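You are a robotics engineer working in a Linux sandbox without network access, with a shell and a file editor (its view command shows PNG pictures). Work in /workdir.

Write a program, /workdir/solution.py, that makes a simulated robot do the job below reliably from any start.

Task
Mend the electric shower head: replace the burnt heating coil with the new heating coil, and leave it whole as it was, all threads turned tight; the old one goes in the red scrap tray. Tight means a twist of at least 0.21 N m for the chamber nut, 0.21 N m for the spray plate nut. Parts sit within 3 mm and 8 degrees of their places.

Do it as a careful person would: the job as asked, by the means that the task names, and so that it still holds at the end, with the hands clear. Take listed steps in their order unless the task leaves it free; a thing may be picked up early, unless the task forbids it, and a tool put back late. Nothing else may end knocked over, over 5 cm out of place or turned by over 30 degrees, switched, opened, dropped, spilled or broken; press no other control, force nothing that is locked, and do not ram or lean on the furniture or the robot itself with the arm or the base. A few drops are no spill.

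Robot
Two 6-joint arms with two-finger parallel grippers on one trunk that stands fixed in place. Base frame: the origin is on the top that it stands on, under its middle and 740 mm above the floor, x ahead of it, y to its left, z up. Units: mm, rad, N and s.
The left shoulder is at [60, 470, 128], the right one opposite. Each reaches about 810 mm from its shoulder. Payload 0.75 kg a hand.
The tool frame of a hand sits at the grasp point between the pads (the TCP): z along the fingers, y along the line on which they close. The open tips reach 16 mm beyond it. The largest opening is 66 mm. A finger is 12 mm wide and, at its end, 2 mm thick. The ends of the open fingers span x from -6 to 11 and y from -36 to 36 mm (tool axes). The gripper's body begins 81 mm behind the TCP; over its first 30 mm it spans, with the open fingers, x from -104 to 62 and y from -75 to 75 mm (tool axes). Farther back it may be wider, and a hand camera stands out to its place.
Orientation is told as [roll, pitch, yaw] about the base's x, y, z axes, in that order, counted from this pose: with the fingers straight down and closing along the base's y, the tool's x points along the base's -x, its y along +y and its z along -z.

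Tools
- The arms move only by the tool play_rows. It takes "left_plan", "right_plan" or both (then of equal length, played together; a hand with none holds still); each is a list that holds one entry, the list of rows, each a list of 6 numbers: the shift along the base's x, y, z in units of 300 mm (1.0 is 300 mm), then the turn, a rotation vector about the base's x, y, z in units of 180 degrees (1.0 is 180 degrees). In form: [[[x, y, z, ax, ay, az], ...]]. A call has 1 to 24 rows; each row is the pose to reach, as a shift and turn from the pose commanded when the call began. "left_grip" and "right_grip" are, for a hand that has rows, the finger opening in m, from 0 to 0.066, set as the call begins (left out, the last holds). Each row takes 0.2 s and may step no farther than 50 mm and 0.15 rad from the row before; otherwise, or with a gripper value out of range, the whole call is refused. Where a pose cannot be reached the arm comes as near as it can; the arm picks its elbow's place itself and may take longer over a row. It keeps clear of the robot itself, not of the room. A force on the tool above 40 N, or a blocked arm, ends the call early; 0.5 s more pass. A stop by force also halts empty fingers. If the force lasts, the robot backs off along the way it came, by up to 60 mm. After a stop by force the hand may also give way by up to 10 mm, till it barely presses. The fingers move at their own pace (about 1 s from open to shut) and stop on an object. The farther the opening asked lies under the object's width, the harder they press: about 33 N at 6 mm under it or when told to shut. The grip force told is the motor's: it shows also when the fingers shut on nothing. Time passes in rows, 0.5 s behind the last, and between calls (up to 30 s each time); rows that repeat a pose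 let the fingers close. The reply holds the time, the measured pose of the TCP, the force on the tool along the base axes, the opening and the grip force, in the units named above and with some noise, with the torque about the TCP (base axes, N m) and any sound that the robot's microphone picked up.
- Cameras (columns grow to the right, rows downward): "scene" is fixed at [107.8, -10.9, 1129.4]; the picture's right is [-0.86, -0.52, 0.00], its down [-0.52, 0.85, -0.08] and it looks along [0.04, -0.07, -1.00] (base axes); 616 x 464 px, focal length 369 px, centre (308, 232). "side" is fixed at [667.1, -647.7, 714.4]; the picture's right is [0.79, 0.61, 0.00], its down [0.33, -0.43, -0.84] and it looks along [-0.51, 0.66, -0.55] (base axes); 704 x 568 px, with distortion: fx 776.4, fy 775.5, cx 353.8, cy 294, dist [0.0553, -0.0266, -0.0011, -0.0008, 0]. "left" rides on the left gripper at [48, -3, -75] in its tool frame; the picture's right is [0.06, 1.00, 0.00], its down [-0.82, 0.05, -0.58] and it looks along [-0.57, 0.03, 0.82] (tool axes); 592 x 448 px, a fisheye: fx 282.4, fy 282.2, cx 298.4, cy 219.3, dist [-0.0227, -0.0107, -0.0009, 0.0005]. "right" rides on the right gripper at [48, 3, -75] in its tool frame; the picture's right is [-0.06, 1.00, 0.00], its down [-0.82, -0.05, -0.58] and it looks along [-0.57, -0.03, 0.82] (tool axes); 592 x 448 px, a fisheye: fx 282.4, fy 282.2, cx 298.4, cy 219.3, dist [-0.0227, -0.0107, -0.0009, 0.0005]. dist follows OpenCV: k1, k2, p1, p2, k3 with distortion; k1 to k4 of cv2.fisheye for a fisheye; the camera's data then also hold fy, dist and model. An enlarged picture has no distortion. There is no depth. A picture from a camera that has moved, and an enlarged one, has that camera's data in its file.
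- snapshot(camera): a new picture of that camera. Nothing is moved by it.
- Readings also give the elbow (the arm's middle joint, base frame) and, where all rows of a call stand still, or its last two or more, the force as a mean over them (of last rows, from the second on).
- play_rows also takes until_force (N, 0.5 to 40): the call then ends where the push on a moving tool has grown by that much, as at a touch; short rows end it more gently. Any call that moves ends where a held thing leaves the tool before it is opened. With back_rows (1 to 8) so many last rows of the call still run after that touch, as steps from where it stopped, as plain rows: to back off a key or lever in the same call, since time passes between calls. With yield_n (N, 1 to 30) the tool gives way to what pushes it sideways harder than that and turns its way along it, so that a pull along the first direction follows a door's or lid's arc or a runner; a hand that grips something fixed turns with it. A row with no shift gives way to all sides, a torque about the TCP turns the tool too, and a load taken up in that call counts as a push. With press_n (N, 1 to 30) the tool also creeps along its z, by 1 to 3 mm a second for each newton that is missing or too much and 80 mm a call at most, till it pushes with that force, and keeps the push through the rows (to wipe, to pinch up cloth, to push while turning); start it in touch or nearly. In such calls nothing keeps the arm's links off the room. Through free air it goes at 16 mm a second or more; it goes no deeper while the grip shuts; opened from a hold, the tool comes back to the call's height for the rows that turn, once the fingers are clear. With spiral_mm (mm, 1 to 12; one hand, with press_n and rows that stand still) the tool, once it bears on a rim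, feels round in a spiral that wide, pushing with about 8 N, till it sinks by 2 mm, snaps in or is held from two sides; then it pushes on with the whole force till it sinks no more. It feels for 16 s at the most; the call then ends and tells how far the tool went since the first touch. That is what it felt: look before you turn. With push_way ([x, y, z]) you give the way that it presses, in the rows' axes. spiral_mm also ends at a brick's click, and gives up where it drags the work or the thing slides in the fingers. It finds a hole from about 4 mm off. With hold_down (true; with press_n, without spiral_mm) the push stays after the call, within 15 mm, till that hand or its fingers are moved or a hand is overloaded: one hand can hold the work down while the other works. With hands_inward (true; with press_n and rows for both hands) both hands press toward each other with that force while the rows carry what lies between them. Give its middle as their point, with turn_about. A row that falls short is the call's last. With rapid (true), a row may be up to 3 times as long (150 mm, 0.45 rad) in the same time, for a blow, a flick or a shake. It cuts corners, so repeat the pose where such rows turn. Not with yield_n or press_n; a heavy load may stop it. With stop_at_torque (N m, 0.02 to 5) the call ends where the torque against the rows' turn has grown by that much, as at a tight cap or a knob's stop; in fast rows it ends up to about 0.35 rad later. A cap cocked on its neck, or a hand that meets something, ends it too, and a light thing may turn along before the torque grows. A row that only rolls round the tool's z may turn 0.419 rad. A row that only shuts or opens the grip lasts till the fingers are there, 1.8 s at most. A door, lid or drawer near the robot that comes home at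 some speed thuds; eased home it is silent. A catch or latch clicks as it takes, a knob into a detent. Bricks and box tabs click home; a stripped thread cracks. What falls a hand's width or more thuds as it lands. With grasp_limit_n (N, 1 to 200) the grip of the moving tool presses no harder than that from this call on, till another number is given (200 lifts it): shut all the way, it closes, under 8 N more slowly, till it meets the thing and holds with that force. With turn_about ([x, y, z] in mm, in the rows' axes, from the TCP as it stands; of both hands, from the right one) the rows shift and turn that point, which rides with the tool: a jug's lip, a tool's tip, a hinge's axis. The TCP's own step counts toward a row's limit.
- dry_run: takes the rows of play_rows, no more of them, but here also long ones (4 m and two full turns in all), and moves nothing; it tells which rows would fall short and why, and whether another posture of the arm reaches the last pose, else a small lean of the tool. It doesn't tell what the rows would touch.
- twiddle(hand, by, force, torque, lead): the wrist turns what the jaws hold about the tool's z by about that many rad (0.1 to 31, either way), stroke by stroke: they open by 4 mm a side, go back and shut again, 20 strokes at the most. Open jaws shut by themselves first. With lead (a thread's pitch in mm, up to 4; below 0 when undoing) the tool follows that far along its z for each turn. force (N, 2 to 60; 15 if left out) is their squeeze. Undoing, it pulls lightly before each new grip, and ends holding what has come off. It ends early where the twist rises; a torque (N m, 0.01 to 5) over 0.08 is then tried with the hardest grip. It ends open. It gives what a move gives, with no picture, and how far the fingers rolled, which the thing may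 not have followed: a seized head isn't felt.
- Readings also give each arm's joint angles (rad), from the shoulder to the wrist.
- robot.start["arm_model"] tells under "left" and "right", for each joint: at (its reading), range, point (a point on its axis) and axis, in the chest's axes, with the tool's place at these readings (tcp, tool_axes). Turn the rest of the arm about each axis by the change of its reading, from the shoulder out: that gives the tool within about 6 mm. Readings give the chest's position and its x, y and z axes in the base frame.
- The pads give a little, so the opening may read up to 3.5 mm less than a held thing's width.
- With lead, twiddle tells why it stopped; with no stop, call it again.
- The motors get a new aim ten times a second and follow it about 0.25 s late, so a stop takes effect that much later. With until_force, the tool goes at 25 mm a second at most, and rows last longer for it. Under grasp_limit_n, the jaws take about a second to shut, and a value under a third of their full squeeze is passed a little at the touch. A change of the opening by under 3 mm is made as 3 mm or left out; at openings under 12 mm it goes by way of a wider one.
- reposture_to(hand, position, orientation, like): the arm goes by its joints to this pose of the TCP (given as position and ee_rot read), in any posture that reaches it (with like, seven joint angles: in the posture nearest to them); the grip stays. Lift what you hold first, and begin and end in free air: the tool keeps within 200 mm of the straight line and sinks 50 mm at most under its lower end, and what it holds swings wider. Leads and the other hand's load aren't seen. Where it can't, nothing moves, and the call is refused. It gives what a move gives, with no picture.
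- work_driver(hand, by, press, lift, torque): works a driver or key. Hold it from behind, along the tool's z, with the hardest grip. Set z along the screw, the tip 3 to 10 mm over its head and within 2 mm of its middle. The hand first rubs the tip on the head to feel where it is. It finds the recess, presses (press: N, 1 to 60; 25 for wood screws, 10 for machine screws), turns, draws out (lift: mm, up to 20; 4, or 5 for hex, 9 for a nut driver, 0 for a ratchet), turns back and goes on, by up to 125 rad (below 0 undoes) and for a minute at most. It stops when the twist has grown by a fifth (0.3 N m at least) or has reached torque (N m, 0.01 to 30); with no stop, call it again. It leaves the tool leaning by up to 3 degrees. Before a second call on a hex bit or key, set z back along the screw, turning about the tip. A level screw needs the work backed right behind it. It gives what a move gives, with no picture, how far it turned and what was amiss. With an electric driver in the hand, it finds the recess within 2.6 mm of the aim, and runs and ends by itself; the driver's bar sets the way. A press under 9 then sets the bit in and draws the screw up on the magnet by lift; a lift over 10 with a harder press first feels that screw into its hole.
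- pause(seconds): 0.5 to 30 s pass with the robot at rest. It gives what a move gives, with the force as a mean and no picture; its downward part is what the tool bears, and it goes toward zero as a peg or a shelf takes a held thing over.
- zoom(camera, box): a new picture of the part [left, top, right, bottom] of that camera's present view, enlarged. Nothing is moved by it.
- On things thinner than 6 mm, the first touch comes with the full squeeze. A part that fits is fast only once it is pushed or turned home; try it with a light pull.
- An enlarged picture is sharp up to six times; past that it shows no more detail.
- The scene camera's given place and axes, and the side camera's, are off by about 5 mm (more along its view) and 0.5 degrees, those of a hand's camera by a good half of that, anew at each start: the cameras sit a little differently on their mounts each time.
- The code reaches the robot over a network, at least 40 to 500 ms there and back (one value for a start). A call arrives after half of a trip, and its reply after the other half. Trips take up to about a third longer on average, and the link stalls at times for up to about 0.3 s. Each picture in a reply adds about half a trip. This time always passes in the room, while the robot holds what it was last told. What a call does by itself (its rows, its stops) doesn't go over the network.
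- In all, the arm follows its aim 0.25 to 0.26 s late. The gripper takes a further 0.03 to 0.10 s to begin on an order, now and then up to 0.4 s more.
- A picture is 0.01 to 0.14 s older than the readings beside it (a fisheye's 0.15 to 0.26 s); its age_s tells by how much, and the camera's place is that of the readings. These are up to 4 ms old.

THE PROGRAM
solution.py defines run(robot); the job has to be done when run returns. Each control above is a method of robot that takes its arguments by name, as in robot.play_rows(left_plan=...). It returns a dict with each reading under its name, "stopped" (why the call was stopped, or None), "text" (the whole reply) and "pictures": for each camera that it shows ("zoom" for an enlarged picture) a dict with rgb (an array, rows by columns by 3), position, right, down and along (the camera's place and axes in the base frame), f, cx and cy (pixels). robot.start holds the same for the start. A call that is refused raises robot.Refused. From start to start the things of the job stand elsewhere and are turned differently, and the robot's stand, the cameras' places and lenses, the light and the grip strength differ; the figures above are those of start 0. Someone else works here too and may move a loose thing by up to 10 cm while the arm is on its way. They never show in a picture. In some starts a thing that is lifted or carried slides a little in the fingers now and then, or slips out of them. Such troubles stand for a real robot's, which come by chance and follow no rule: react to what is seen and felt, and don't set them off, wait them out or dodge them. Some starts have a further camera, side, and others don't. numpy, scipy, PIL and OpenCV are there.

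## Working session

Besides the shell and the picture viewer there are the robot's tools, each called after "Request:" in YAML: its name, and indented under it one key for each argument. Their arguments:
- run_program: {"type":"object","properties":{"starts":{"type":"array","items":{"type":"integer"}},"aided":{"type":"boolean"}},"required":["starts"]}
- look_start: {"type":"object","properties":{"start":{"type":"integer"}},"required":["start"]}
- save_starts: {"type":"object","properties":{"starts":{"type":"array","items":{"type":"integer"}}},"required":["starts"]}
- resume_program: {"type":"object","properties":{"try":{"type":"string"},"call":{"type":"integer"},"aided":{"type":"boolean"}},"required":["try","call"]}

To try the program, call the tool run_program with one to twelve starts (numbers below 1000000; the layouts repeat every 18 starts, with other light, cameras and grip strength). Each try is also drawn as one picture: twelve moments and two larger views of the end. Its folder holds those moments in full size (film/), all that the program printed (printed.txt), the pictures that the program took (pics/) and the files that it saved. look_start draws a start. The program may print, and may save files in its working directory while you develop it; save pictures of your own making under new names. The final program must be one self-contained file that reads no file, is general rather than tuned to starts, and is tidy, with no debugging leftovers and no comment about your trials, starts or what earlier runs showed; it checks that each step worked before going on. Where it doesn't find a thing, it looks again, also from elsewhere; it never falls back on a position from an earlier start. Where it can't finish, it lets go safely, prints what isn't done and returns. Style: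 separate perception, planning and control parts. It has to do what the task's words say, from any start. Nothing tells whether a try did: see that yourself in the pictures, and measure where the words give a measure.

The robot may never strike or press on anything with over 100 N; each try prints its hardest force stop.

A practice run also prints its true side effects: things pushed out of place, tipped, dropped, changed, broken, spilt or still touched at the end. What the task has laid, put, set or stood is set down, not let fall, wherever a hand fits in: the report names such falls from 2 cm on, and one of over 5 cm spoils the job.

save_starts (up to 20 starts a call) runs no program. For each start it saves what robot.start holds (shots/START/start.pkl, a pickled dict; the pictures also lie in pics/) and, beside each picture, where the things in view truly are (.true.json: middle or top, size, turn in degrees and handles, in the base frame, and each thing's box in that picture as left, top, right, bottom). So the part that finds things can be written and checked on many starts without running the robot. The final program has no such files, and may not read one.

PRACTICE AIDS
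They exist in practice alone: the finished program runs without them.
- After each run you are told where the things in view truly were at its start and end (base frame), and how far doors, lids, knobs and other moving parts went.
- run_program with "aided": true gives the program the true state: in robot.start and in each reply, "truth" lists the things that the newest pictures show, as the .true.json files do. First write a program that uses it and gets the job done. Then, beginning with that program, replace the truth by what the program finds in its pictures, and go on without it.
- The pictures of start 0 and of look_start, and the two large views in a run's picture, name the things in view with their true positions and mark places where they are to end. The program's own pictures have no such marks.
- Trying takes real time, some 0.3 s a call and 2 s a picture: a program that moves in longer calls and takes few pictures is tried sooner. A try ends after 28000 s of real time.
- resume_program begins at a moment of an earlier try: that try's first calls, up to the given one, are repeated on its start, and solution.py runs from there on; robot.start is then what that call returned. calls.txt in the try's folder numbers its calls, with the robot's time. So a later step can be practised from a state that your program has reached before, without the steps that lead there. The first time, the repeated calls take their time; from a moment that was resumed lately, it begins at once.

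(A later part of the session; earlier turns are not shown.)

```bash
cd /workdir; cat src/10_geometry* src/15_parts* src/20_perception*
```

```text
from contextlib import suppress
from dataclasses import dataclass
from functools import partial
from itertools import chain, product

import cv2
import numpy as np
from scipy import ndimage, signal
from scipy.optimize import least_squares
from scipy.spatial import cKDTree

# =============================================================================
# Geometry (mm, rad; base frame unless told otherwise)
# =============================================================================

UP = np.array([0.0, 0.0, 1.0])
FINGERS_DOWN = np.diag([-1.0, 1.0, -1.0])


class Trouble(Exception):
    """A step has failed in a way that its caller has to deal with."""


def require(condition, complaint):
    if not condition:
        raise Trouble(complaint)


def norm(v):
    return float(np.linalg.norm(v))


def radii(points):
    return np.hypot(points[..., 0], points[..., 1])


def unit(v):
    return np.asarray(v, float) / max(norm(v), 1e-12)


def wrap(angle, period=2 * np.pi):
    return (angle + period / 2) % period - period / 2


def at_height(xy, z):
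    return np.array([xy[0], xy[1], z], float)


def heading(angle):
    return np.array([np.cos(angle), np.sin(angle), 0.0])


def bearing(v):
    return float(np.arctan2(v[1], v[0]))


def turn(vector):
    """Rotation matrix of a rotation vector."""
    return cv2.Rodrigues(np.array(vector, float))[0]


def turn_vector(matrix):
    """Rotation vector of a rotation matrix."""
    skew = np.array([matrix[2, 1] - matrix[1, 2], matrix[0, 2] - matrix[2, 0], matrix[1, 0] - matrix[0, 1]]) / 2
    angle = np.arctan2(norm(skew), (np.trace(matrix) - 1) / 2)
    return unit(skew) * angle if angle < 3 else cv2.Rodrigues(matrix)[0].ravel()


def turn_onto(a, b):
    """The least rotation that takes direction a to direction b."""
    return turn(unit(np.cross(a, b)) * angle_between(a, b))


def angle_between(a, b):
    return float(np.arctan2(norm(np.cross(a, b)), np.dot(a, b)))


def orthonormal(matrix):
    u, _, v = np.linalg.svd(np.array(matrix, float))
    return u @ v


class Pose:
    """A rigid placement: origin p and axes R (as columns)."""

    def __init__(self, p, R=np.eye(3)):
        self.p, self.R = np.array(p, float), np.array(R, float)

    def __mul__(self, other):
        return Pose(self.R @ other.p + self.p, self.R @ other.R)

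    def inverse(self):
        return Pose(-self.R.T @ self.p, self.R.T)

    def apply(self, points):
        return np.asarray(points) @ self.R.T + self.p

    def shifted(self, shift):
        return Pose(self.p + shift, self.R)

    def varied(self, change):
        """Shifted by the first three numbers, and turned in place by the rotation vector that follows."""
        return Pose(self.p + change[:3], turn([*change[3:], 0][:3]) @ self.R)

    def towards(self, other, share):
        swing = turn_vector(other.R @ self.R.T)
        return Pose(self.p + share * (other.p - self.p), turn(share * swing) @ self.R)

    @property
    def axis(self):
        return self.R[:, 2]

    @property
    def tilt(self):
        return angle_between(self.axis, UP)

    @property
    def yaw(self):
        return bearing(self.R[:, 0])


def upright(point, z, yaw=0.0):
    return Pose(at_height(point, z), turn(UP * yaw))


def circle(radius, z=0.0, count=48):
    return np.array([at_height(radius * heading(2 * np.pi * k / count), z) for k in range(count)])


def tool_axes(yaw, pitch=0.0, roll=0.0):
    """Tool axes: turned by yaw from fingers-down, fingers raised forward by pitch, rolled about them."""
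    return turn(UP * yaw) @ turn([0, -pitch, 0]) @ FINGERS_DOWN @ turn(UP * roll)


class Kinematics:
    """The joint chain of one arm. In both arms, the first and last joint count anticlockwise from above."""

    JOINTS = [0, 1, 3, 4, 5, 6]

    def __init__(self, model, chest):
        self.home = Pose(np.array(model["tcp"]) + chest, orthonormal(model["tool_axes"]).T)
        self.points = np.array(model["point"])[self.JOINTS] + chest
        axes = np.array([unit(a) for a in np.array(model["axis"])[self.JOINTS]])
        forearm = self.points[4] - self.points[3]
        self.signs = np.sign([axes[0] @ UP, 1, 1, axes[3] @ forearm, 1, -axes[5] @ self.home.axis])
        self.axes = axes * self.signs[:, None]
        self.zero = self.angles(model["at"])
        self.limits = np.sort(np.array(model["range"])[self.JOINTS] * self.signs[:, None])

    def angles(self, told):
        """The six joint angles among the seven that the robot tells."""
        return np.array(told)[self.JOINTS] * self.signs

    def chain(self, q):
        """The tool's pose, and each joint's point and axis."""
        R, t = np.eye(3), np.zeros(3)
        points, axes = np.empty((6, 3)), np.empty((6, 3))
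        for i in range(6):
            points[i], axes[i] = R @ self.points[i] + t, R @ self.axes[i]
            R = R @ turn(self.axes[i] * (q[i] - self.zero[i]))
            t = points[i] - R @ self.points[i]
        return Pose(t, R) * self.home, points, axes

    def forward(self, q):
        return self.chain(q)[0]

    def jacobian(self, q):
        pose, points, axes = self.chain(q)
        return pose, np.vstack([np.cross(axes, pose.p - points).T, axes.T])

    def inverse(self, goal, seed):
        """Joint angles near the seed that give the pose, or None."""
        q = np.array(seed, float)
        weights = np.array([1, 1, 1, 300, 300, 300.0])
        for _ in range(60):
            pose, jacobian = self.jacobian(q)
            error = np.r_[goal.p - pose.p, turn_vector(goal.R @ pose.R.T)] * weights
            if np.abs(error).max() < 1e-3:
                return q
            jacobian = jacobian * weights[:, None]
            step = np.linalg.solve(jacobian.T @ jacobian + np.eye(6), jacobian.T @ error)
            q += step / max(1.0, np.abs(step).max() / 0.4)
            q[2] = max(q[2], 0.2)
        return None

    def allows(self, q, margin=0.06):
        """Whether the joints are within their ranges and the elbow is clearly bent."""
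        return (q is not None and q[2] > 0.25 + margin
                and bool(np.all((q > self.limits[:, 0] + margin) & (q < self.limits[:, 1] - margin))))


class View:
    """A picture with its lens and the camera's pose (x right, y down, z along the view)."""

    def __init__(self, picture):
        self.rgb = np.ascontiguousarray(picture["rgb"], np.uint8)
        self.pose = Pose(picture["position"], orthonormal([picture["right"], picture["down"], picture["along"]]).T)
        self.focal = np.array([picture["f"], picture.get("fy", picture["f"])], float)
        self.centre = np.array([picture["cx"], picture["cy"]], float) - 0.5
        self.model = picture.get("model")
        self.dist = np.array(picture.get("dist", []), float)
        self.size = np.array(self.rgb.shape[1::-1])

    def _fisheye_gain(self, theta):
        return 1 + sum(k * theta ** (2 * i + 2) for i, k in enumerate(self.dist))

    def project_local(self, points):
        points = np.asarray(points, float)
        if self.model == "fisheye":
            radius = np.hypot(points[..., :1], points[..., 1:2]) + 1e-12
            theta = np.arctan2(radius, points[..., 2:])
            flat = points[..., :2] * theta * self._fisheye_gain(np.minimum(theta, 1.4)) / radius
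        else:
            flat = points[..., :2] / np.maximum(points[..., 2:], 1e-3)
            if self.dist.size:
                square = np.minimum((flat ** 2).sum(-1, keepdims=True), 1.0)
                flat = flat * (1 + self.dist[0] * square + self.dist[1] * square ** 2)
        return flat * self.focal + self.centre

    def project(self, points):
        return self.project_local((np.asarray(points, float) - self.pose.p) @ self.pose.R)

    def rays(self, pixels):
        flat = (np.asarray(pixels, float) - self.centre) / self.focal
        radius = np.linalg.norm(flat, axis=-1, keepdims=True) + 1e-12
        if self.model == "fisheye":
            theta = radius
            for _ in range(6):
                theta = radius / self._fisheye_gain(theta)
        else:
            gain = 1 + self.dist[0] * radius ** 2 + self.dist[1] * radius ** 4 if self.dist.size else 1
            theta = np.arctan(radius / gain)
        return np.concatenate([flat * np.sin(theta) / radius, np.cos(theta)], -1) @ self.pose.R.T

    def on_plane(self, rays, plane, z=0.0):
        """Where rays meet the level z of a pose, in that pose's axes."""
        origin, rays = plane.inverse().apply(self.pose.p), rays @ plane.R
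        return origin + rays * (z - origin[2]) / np.minimum(rays[..., 2:], -1e-3)

    def levelled(self, point, z):
        """The point at height z that is seen in line with this one."""
        return self.on_plane(point - self.pose.p, Pose(np.zeros(3)), z)

    def sample(self, image, points):
        """An image of this view at a table of points; zero outside the picture."""
        pixels = self.project(points).astype(np.float32)
        return cv2.remap(image, pixels[..., 0], pixels[..., 1], cv2.INTER_LINEAR)

    def shows(self, pixels, margin=2):
        return np.all((pixels >= margin) & (pixels <= self.size - 1 - margin), axis=-1)

    def scale_at(self, point):
        """Pixels per mm at a point."""
        ray = np.asarray(point) - self.pose.p
        across = unit(np.cross(ray, self.pose.R[:, 1]))
        return norm(self.project(point + across) - self.project(point))

    def box_round(self, centre, radius):
        """The part of the picture that holds a ball, as zoom takes it."""
        pixel, half = self.project(centre), radius * self.scale_at(centre)
        low = np.clip(pixel - half, 0, self.size - 20)
        high = np.clip(pixel + half, low + 19, self.size - 1)
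        return [float(v) for v in (*low, *high)]


# =============================================================================
# The shower head. A part's pose is that of the middle of its top face, with z up.
# =============================================================================

@dataclass(frozen=True)
class Holes:
    """Rings of holes in a face that lies some way under a part's top."""
    rings: tuple
    counts: tuple
    width: float
    under_top: float

    @property
    def points(self):
        return np.vstack([circle(radius, -self.under_top, count) for radius, count in zip(self.rings, self.counts)])


@dataclass(frozen=True)
class Part:
    name: str
    radius: float  # at its widest
    height: float
    top: float  # height of its top in the whole head
    width: float = 0.0  # between the fingers
    hold: float = 0.0  # the TCP's height over its top
    squeeze: float = 20.0
    mouth: float = 0.0  # how far under its top the stud enters
    edges: tuple = ()  # radius and height of each circle that is seen from above
    colour: str = ""
    holes: Holes = None
    thread: float = 0.0  # how far a nut travels on its thread, at 1 mm a turn


BODY = Part("body", 60, 52, 52, edges=((60.1, 0),))
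OLD_COIL = Part("burnt coil", 19, 40, 65, 32, 7, 20, 40, ((16.9, -0.8),), "brown")
NEW_COIL = Part("new coil", 19, 40, 65, 32, 7, 20, 40, ((16.9, -0.8), (5.5, -1)), "orange")
CHAMBER = Part("chamber", 25, 50, 72, 48, 2, 20, 7, ((24.4, -1.4), (5.5, -1)), "blue")
CHAMBER_NUT = Part("chamber nut", 16, 11.5, 83.5, 30, 7, 25, 11.5, ((15.65, -0.8), (5.3, -0.7)), "brass", thread=5.3)
BOWL = Part("spreader bowl", 55, 55, 101, 27, 6.5, 25, 15, holes=Holes((34.0,), (12,), 9, 13))
PLATE = Part("spray plate", 55, 26, 116, 38, 7.5, 25, 15, holes=Holes((27.05, 35.33, 43.65), (20, 28, 36), 2.2, 11))
PLATE_NUT = Part("spray plate nut", 15, 14, 130, 28, 5, 25, 14, ((14.65, -0.8), (3.4, -0.7)), "black", thread=6)
COVERS = (PLATE_NUT, PLATE, BOWL, CHAMBER_NUT, CHAMBER)  # in the order that they come off

COIL_FLANGES = np.vstack([circle(radius, z, 32) for radius, z in ((16.7, -0.3), (16.7, -4), (19, -36), (19, -39.7))])
STUD_TIP, STUD_STEP, STUD_WIDTH = 128.0, 83.0, 6.0
STUD_END = np.vstack([circle(2.1, -0.5, 24), circle(3, -2.2, 24), circle(3, -8, 24)])
PIPE_HEIGHT, PIPE_RADIUS, PIPE_END = 30.0, 13.0, 106.0
TRAY_HEIGHT, TRAY_FLOOR = 25.0, 4.0


# =============================================================================
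# Perception
# =============================================================================

# Hue range (degrees), least saturation, and range of brightness
COLOURS = {"red": (-20, 9, 0.45, 40, 255), "orange": (10, 64, 0.25, 70, 255), "brass": (20, 65, 0.3, 25, 255),
           "blue": (180, 240, 0.2, 30, 255), "brown": (-15, 45, 0.12, 8, 235), "black": (0, 360, 0.0, 0, 125)}
FIT_UNITS = np.array([1, 1, 1, 0.01, 0.01, 0.01])


def without_warm_cast(rgb):
    """A picture (0 to 1) whose greys are made neutral, if the light has tinged them orange."""
    greys = rgb[(rgb.min(-1) > 0.7 * rgb.max(-1)) & (rgb.max(-1) < 0.95) & (rgb.max(-1) > 0.2)]
    cast = np.median(greys[:, :1] / greys, 0) if len(greys) else np.ones(3)
    return np.minimum(rgb * np.maximum(cast, 1), 1).astype(np.float32)


def colour_mask(view, colour):
    first, last, saturation, dark, bright = COLOURS[colour]
    hsv = cv2.cvtColor(without_warm_cast(cv2.GaussianBlur(view.rgb, (3, 3), 0) / 255), cv2.COLOR_RGB2HSV)
    return (((hsv[..., 0] - first) % 360 <= last - first) & (hsv[..., 1] >= saturation)
            & (hsv[..., 2] * 255 >= dark) & (hsv[..., 2] * 255 <= bright + 0.5)).astype(np.float32)


def log_image(view, blur):
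    """The picture with equal steps for equal contrasts, blurred by so many pixels."""
    return np.log(cv2.GaussianBlur(view.rgb.astype(np.float32), (0, 0), max(blur, 0.5)) + 15)


def square(half, step):
    """A level table of points round the origin."""
    steps = np.arange(-int(half / step), int(half / step) + 1) * step
    return np.stack([*np.meshgrid(steps, steps), np.zeros((len(steps),) * 2)], -1)


def mean_over(image, patch):
    """The mean of an image over a patch that is laid on each of its cells."""
    return cv2.filter2D(image, -1, (patch / patch.sum()).astype(np.float32), borderType=cv2.BORDER_CONSTANT)


def circle_votes(view, points, step, radius):
    """For each of a table of points, how much of a circle about it runs along edges: up to 1."""
    flat = view.sample(log_image(view, 0.6 * step * view.scale_at(points.mean((0, 1)))), points)
    dy, dx = np.gradient(flat, axis=(0, 1))
    edge = ((dx + 1j * dy) ** 2).sum(-1) / ((dx ** 2 + dy ** 2).sum(-1) + 0.004)
    around = square(radius + 2 * step, step)
    ring = np.maximum(1.2 - np.abs(radii(around) - radius) / step, 0)
    kernel = ring / ring.sum() * np.exp(-2j * np.arctan2(around[..., 1], around[..., 0]))
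    return signal.fftconvolve(edge, kernel, "same").real


# --- parts with holes

def find_dark_dots(view, width):
    """Centres of dark dots, about so many pixels wide, on a light ground."""
    grey = cv2.cvtColor(view.rgb, cv2.COLOR_RGB2GRAY)
    size = int(max(7, 2 * width)) | 1
    ground = cv2.morphologyEx(grey, cv2.MORPH_CLOSE, np.ones((size, size), np.uint8))
    depth = 1 - grey / np.maximum(ground, 1.0)
    least = 0.14 if width < 5 else 0.45
    count, labels, stats, _ = cv2.connectedComponentsWithStats(((depth > least) & (ground > 45)).astype(np.uint8))
    kept = [i for i in range(1, count) if max(stats[i, 2:4]) < size and stats[i, 4] > 0.15 * width ** 2]
    if not kept:
        return np.empty((0, 2))
    weights = np.clip(depth - least + 0.1, 0, 0.5 if width < 5 else 0.2)
    return np.array(ndimage.center_of_mass(weights, ndimage.grey_dilation(labels, 3), kept))[:, ::-1]


def match_holes(view, holes, guess, reach):
    """A pattern of holes near a guessed pose: its part's pose, and the holes matched (points, pixels); or None."""
    model, rings, level = holes.points, np.array(holes.rings), -holes.under_top
    enough = max(5, len(model) // 3)
    dots = find_dark_dots(view, holes.width * view.scale_at(guess.apply([0, 0, level])))
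    dots = dots[radii(view.on_plane(view.rays(dots), guess, level)) < reach + 1.2 * rings[-1]]
    if len(dots) < enough:
        return None
    rays = view.rays(dots)

    def flat(pose):
        return view.on_plane(rays, pose, level)

    def ring_error(points, scale=1.0):
        return radii(points) / scale - rings[np.abs(radii(points)[..., None] / scale - rings).argmin(-1)]

    centres = square(reach, 1.5).reshape(-1, 3)
    crowd = cKDTree(flat(guess)).query_ball_point(centres, 1.15 * rings[-1], return_length=True)
    centres = centres[crowd >= min(crowd.max(), 1.5 * enough)]
    offsets = flat(guess)[None] - centres[:, None]
    score, scale = max((((1 / (1 + ring_error(offsets, scale) ** 2)).sum(1), scale)
                        for scale in np.arange(0.88, 1.13, 0.03)), key=lambda vote: vote[0].max())
    centre = guess.apply(centres[score.argmax()] + level * UP)
    pose = Pose(view.pose.p + (centre - view.pose.p) / scale - level * guess.axis, guess.R)
    for softness in (1.0, 0.3):
        pose = pose.varied(least_squares(lambda x: np.r_[ring_error(flat(pose.varied(x))), 3 * x[3:]], np.zeros(6),
                                         loss="cauchy", f_scale=softness, x_scale=FIT_UNITS, max_nfev=25).x)
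    tree, points = cKDTree(model), flat(pose)
    spin = min(np.radians(np.arange(-45, 45, 0.5)),
               key=lambda angle: np.minimum(tree.query(points @ turn(UP * angle))[0], 3).sum())
    pose = Pose(pose.p, pose.R @ turn(UP * spin))
    for tolerance in (1.2 + 0.15 * holes.width, 0.7):
        miss, index = tree.query(flat(pose))
        good = miss < tolerance
        if good.sum() < enough:
            return None
        points, pixels = model[index[good]], dots[good]
        pose = pose.varied(least_squares(lambda x: (view.project(pose.varied(x).apply(points)) - pixels).ravel(),
                                         np.zeros(6), loss="soft_l1", f_scale=0.3, x_scale=FIT_UNITS, max_nfev=25).x)
    return pose, points, pixels


# --- parts with round edges

def edge_points(view, image, pose, radius, z, window):
    """The rays to the strongest edges within a window on each side of a circle."""
    outward = circle(1, 0, int(np.clip(5 * radius, 24, 120)))
    offsets = np.linspace(-window, window, 25)
    points = pose.apply(outward[:, None] * (radius + offsets)[:, None] + UP * z)
    slope = np.linalg.norm(np.gradient(view.sample(image, points), offsets, axis=1), axis=2)
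    peaks = (slope[:, 1:-1] >= slope[:, 2:]) & (slope[:, 1:-1] > slope[:, :-2])
    strength = peaks * slope[:, 1:-1]
    best = (strength * np.exp(-(offsets[1:-1] / window) ** 2)).argmax(1)
    rows = np.arange(len(best))
    found = (strength[rows, best] > 0.1) & view.shows(view.project(points[:, 12]), 4)
    return view.rays(view.project(points[rows, best + 1][found])), len(best)


def fit_edges(view, edges, guess, spread):
    """Lay circles on a picture's edges; gives the pose and the share of the first circle that was found."""
    image, change = log_image(view, 0.2 * view.scale_at(guess.p)), np.zeros(5)
    for window in (2.0, 1.2, 0.7):
        found = [edge_points(view, image, guess.varied(change), radius, z, window) for radius, z in edges]

        def misses(x):
            return [radii(view.on_plane(rays, guess.varied(x), z)) - radius
                    for (rays, _), (radius, z) in zip(found, edges)]

        def cost(x):
            miss = np.concatenate(misses(x)) / (0.25 * window)
            return np.r_[np.sign(miss) * np.sqrt(np.log1p(miss ** 2)), x / spread]

        change = least_squares(cost, change, x_scale=FIT_UNITS[:5], max_nfev=15).x
    return guess.varied(change), float((np.abs(misses(change)[0]) < 0.3 + 0.004 * edges[0][0]).sum() / found[0][1])


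def match_edges(view, part, guess, reach, rise, tilt):
    """A part's round top near a guessed pose, or None."""
    radius = part.edges[0][0]
    step = max(0.035 * radius, 0.7 / view.scale_at(guess.p))
    grid, face = square(reach + radius + 4 * step, step), radii(square(radius, step))
    paint = colour_mask(view, part.colour) if part.colour else np.ones(view.size[::-1], np.float32)
    candidates = []
    for lift in np.linspace(-rise, rise, 2 * int(rise / 4) + 1) * (rise >= 4):
        points = guess.apply(grid + UP * lift)
        likeness = mean_over(view.sample(paint, points), (face > 0.5 * radius) & (face < 0.9 * radius))
        if len(part.edges) > 1:  # glare may hide the colour, but not the bore
            likeness = np.maximum(likeness, 2.5 * circle_votes(view, points, step, part.edges[1][0]) - 1.3)
        votes = circle_votes(view, points, step, radius) * likeness * (radii(grid) <= reach)
        candidates.append((votes.max(), Pose(points.reshape(-1, 3)[votes.argmax()], guess.R)))
    votes, pose = max(candidates, key=lambda candidate: candidate[0])
    least_votes, least_share = (0.15, 0.45) if part is BODY else (0.23, 0.66)
    if votes < least_votes:
        return None
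    pose, share = fit_edges(view, part.edges, pose, np.array([3, 3, 3, tilt, tilt]))
    return pose if share > least_share else None


def find_part(view, part, guess, reach, rise=0.0, tilt=0.005):
    """A part's pose, sought so far beside and above or below a guess, and about so much tilted from it; or None."""
    if not view.shows(view.project(guess.p), -reach * view.scale_at(guess.p)):
        return None
    if part.holes is None:
        pose = match_edges(view, part, guess, reach, rise, tilt)
    else:
        pose = (match_holes(view, part.holes, guess, reach) or [None])[0]
    if pose is None or abs(np.dot(pose.p - guess.p, guess.axis)) > rise + 8:
        return None
    return pose if angle_between(pose.axis, guess.axis) < 0.3 else None


def find_tip(view, guess):
    """The tip of the upright stud within a few mm of a guess at its height, or None."""
    step, grid, level = 0.1, square(11, 0.1), Pose(guess)
    near = square(5, step)
    outline = view.on_plane(view.rays(view.project(STUD_END + guess)), level)[:, :2]
    inside = np.zeros(near.shape[:2], np.uint8)
    cv2.fillConvexPoly(inside, cv2.convexHull(np.round(outline / step + len(near) // 2).astype(np.int32)), 1)
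    outside = ndimage.distance_transform_edt(inside == 0) * step
    brass = view.sample(colour_mask(view, "brass"), grid + guess)
    score = (mean_over(brass, inside * (radii(near) < 4))
             - mean_over(brass, (outside > 0) & (outside < 1.2) & (radii(near) < 4))) * (radii(grid) < 5)
    return guess + grid.reshape(-1, 3)[score.argmax()] if score.max() > 0.7 else None


# --- wide views

def peaks(score, points, apart, least):
    """The points at a score's local maxima, best first."""
    rows, columns = np.nonzero((score == ndimage.maximum_filter(score, apart)) & (score > least))
    order = np.argsort(-score[rows, columns])
    return list(points[rows[order], columns[order]])


def find_heads(view, middle, half):
    """Places where a white disc bears a black nut, likeliest first."""
    step = 3.0
    grid, around = square(half, step) + middle, radii(square(50, step))
    light = log_image(view, 0.5).min(-1)
    face = view.sample(light, grid + UP * (PLATE.top - PLATE.holes.under_top))
    nut = view.sample(light, grid + UP * PLATE_NUT.top)
    band = (around > 30) & (around < 47)
    white = mean_over(face, band)
    mottle = np.sqrt(np.maximum(mean_over(face ** 2, band) - white ** 2, 0))
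    contrast = np.minimum(white - mean_over(nut, (around > 3) & (around < 12)), 1.0) - 2 * mottle
    rim = circle_votes(view, grid + UP * (PLATE.top - PLATE.holes.under_top), step, 53)
    return [at_height(p, 0) for p in peaks(np.minimum(contrast, 2 * rim), grid, 15, 0.2)[:3]]


def find_pipe(views, stud):
    """The bearing of the pipe from the stud, or None."""
    bearings = np.radians(np.arange(360.0))
    along = np.stack([np.cos(bearings), np.sin(bearings), 0 * bearings], -1)[:, None]
    across, lengths = np.cross(UP, along), np.linspace(72, PIPE_END - 4, 12)[:, None]
    score = 0
    for view in views:
        light = log_image(view, 0.5).min(-1)

        def strip(offset):
            return view.sample(light, at_height(stud, PIPE_HEIGHT) + lengths * along + offset * across)

        middle = np.min([strip(offset) for offset in (-7, 0, 7)], 0)
        flanks = [strip(side * (PIPE_RADIUS + 5)) for side in (-1, 1)]
        score = score + np.clip(middle - np.max(flanks, 0), 0, 0.4).mean(1) * (np.min(flanks, (0, 2)) > 3.5)
    score = ndimage.gaussian_filter1d(score, 2.0, mode="wrap") / len(views)
    return wrap(bearings[score.argmax()]) if score.max() > 0.08 else None


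def find_patches(view, colour, z, middle, half, step=2.0):
    """Patches of a colour as they would lie at height z: their smallest rectangles, and the area in that colour."""
    grid = square(half, step) + at_height(middle, z)
    mask = (view.sample(colour_mask(view, colour), grid) > 0.5).astype(np.uint8)
    count, labels = cv2.connectedComponents(cv2.morphologyEx(mask, cv2.MORPH_CLOSE, np.ones((5, 5), np.uint8)))
    patches = []
    for label in range(1, count):
        points = grid[(labels == label) & (mask > 0)][:, :2].astype(np.float32)
        if len(points) * step ** 2 > 200:
            centre, sides, angle = cv2.minAreaRect(points)
            patches.append((at_height(centre, z), np.array(sides), np.radians(angle), len(points) * step ** 2))
    return patches


def find_tray(view, middle, half):
    """The tray's middle, with x along its longer side; or None."""
    for centre, sides, angle, area in find_patches(view, "red", TRAY_HEIGHT, middle, half):
        if 85 < sides.min() < 125 and 110 < sides.max() < 160 and area > 0.6 * sides.prod():
            return Pose(at_height(centre, 0), turn(UP * (angle + np.pi / 2 * sides.argmax())))
    return None


def find_places(view, part, middle, half):
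    """Middles of the patches that have a part's colour and size, nearest first."""
    places = [centre for centre, sides, _, area in find_patches(view, part.colour, part.height / 2, middle, half)
              if 1.3 * part.radius < sides.min() and sides.max() < 2.4 * part.radius + part.height
              and area > 0.3 * sides.prod()]
    return sorted(places, key=lambda place: radii(place - middle))


def coil_pixels(view, middle):
    """The orange pixels round a place, without those of the floor, which may show beside the table; or None if
    they are as dull as the burnt coil."""
    scale, centre = view.scale_at(middle), view.project(middle)
    size = int(3 * scale) | 1
    mask = cv2.morphologyEx(colour_mask(view, "orange").astype(np.uint8), cv2.MORPH_OPEN, np.ones((3, 3)))
    far = cv2.circle(mask.copy(), centre.astype(int).tolist(), int(44 * scale), 0, -1)
    for outline in cv2.findContours(cv2.dilate(far, np.ones((size, size))), cv2.RETR_EXTERNAL,
                                    cv2.CHAIN_APPROX_SIMPLE)[0]:
        if not view.shows(outline[:, 0]).all():
            cv2.fillConvexPoly(mask, cv2.convexHull(outline), 0)
    count, labels, stats, centres = cv2.connectedComponentsWithStats(cv2.dilate(mask, np.ones((size, size))))
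    near = np.linalg.norm(centres - centre, axis=1) < 32 * scale
    blob = (near & (stats[:, 4] > 8 * size ** 2))[labels] & (mask > 0)
    return np.argwhere(blob)[:, ::-1] if blob.any() and np.percentile(np.ptp(view.rgb[blob], axis=1), 75) > 85 else None


def fit_coil(views, middle):
    """The new coil's pose, standing or not, from its outline in views from two sides; or None."""
    directions = circle(1, 0, 24)[:, :2].T
    blobs = [coil_pixels(view, middle) for view in views]
    if any(blob is None for blob in blobs):
        return None
    outlines = [(pixels @ directions).max(0) for pixels in blobs]

    def misfit(x, start):
        points = start.varied(x).apply(COIL_FLANGES + UP * NEW_COIL.height / 2)
        return np.concatenate([((view.project(points) @ directions).max(0) - outline) / view.scale_at(middle)
                               for view, outline in zip(views, outlines)])

    def best_from(starts):
        fits = [(least_squares(misfit, np.zeros(6), args=(start,), loss="soft_l1", f_scale=0.5, x_scale=FIT_UNITS,
                               max_nfev=30), start) for start in starts]
        fit, start = min(fits, key=lambda pair: pair[0].cost)
        return start.varied(fit.x), np.abs(fit.fun).mean()

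    pose, _ = best_from(Pose(middle, turn_onto(UP, axis)) for axis in (UP, *circle(1, 0, 4), -UP + [0.1, 0, 0]))
    pose, miss = best_from((pose, Pose(pose.p, pose.R @ turn([np.pi, 0, 0]))))
    return Pose(pose.p + pose.axis * NEW_COIL.height / 2, turn_onto(UP, pose.axis)) if miss < 0.65 else None


def bare_table(view, points, step):
    """Which of a table of points are seen to lie on the wide, plain grey table top."""
    image = log_image(view, 0.8)
    flat = view.sample(image, points)
    grey = flat.mean(-1)
    lines = np.abs(cv2.Laplacian(image.mean(-1), -1, ksize=3))
    plain = ((np.hypot(*np.gradient(grey, step)) < 0.02) & (view.sample(cv2.dilate(lines, None), points) < 0.15)
             & (np.ptp(flat, axis=-1) < 0.3) & (grey > 4.0) & view.shows(view.project(points)))
    labels, count = ndimage.label(ndimage.binary_opening(plain, iterations=2))
    areas = np.bincount(labels.ravel()) * step ** 2
    areas[0] = 0
    shades = np.array(ndimage.median(grey, labels, np.arange(count + 1)))
    return ((areas > 20000) & (np.abs(shades - shades[areas.argmax()]) < 0.2))[labels]
```

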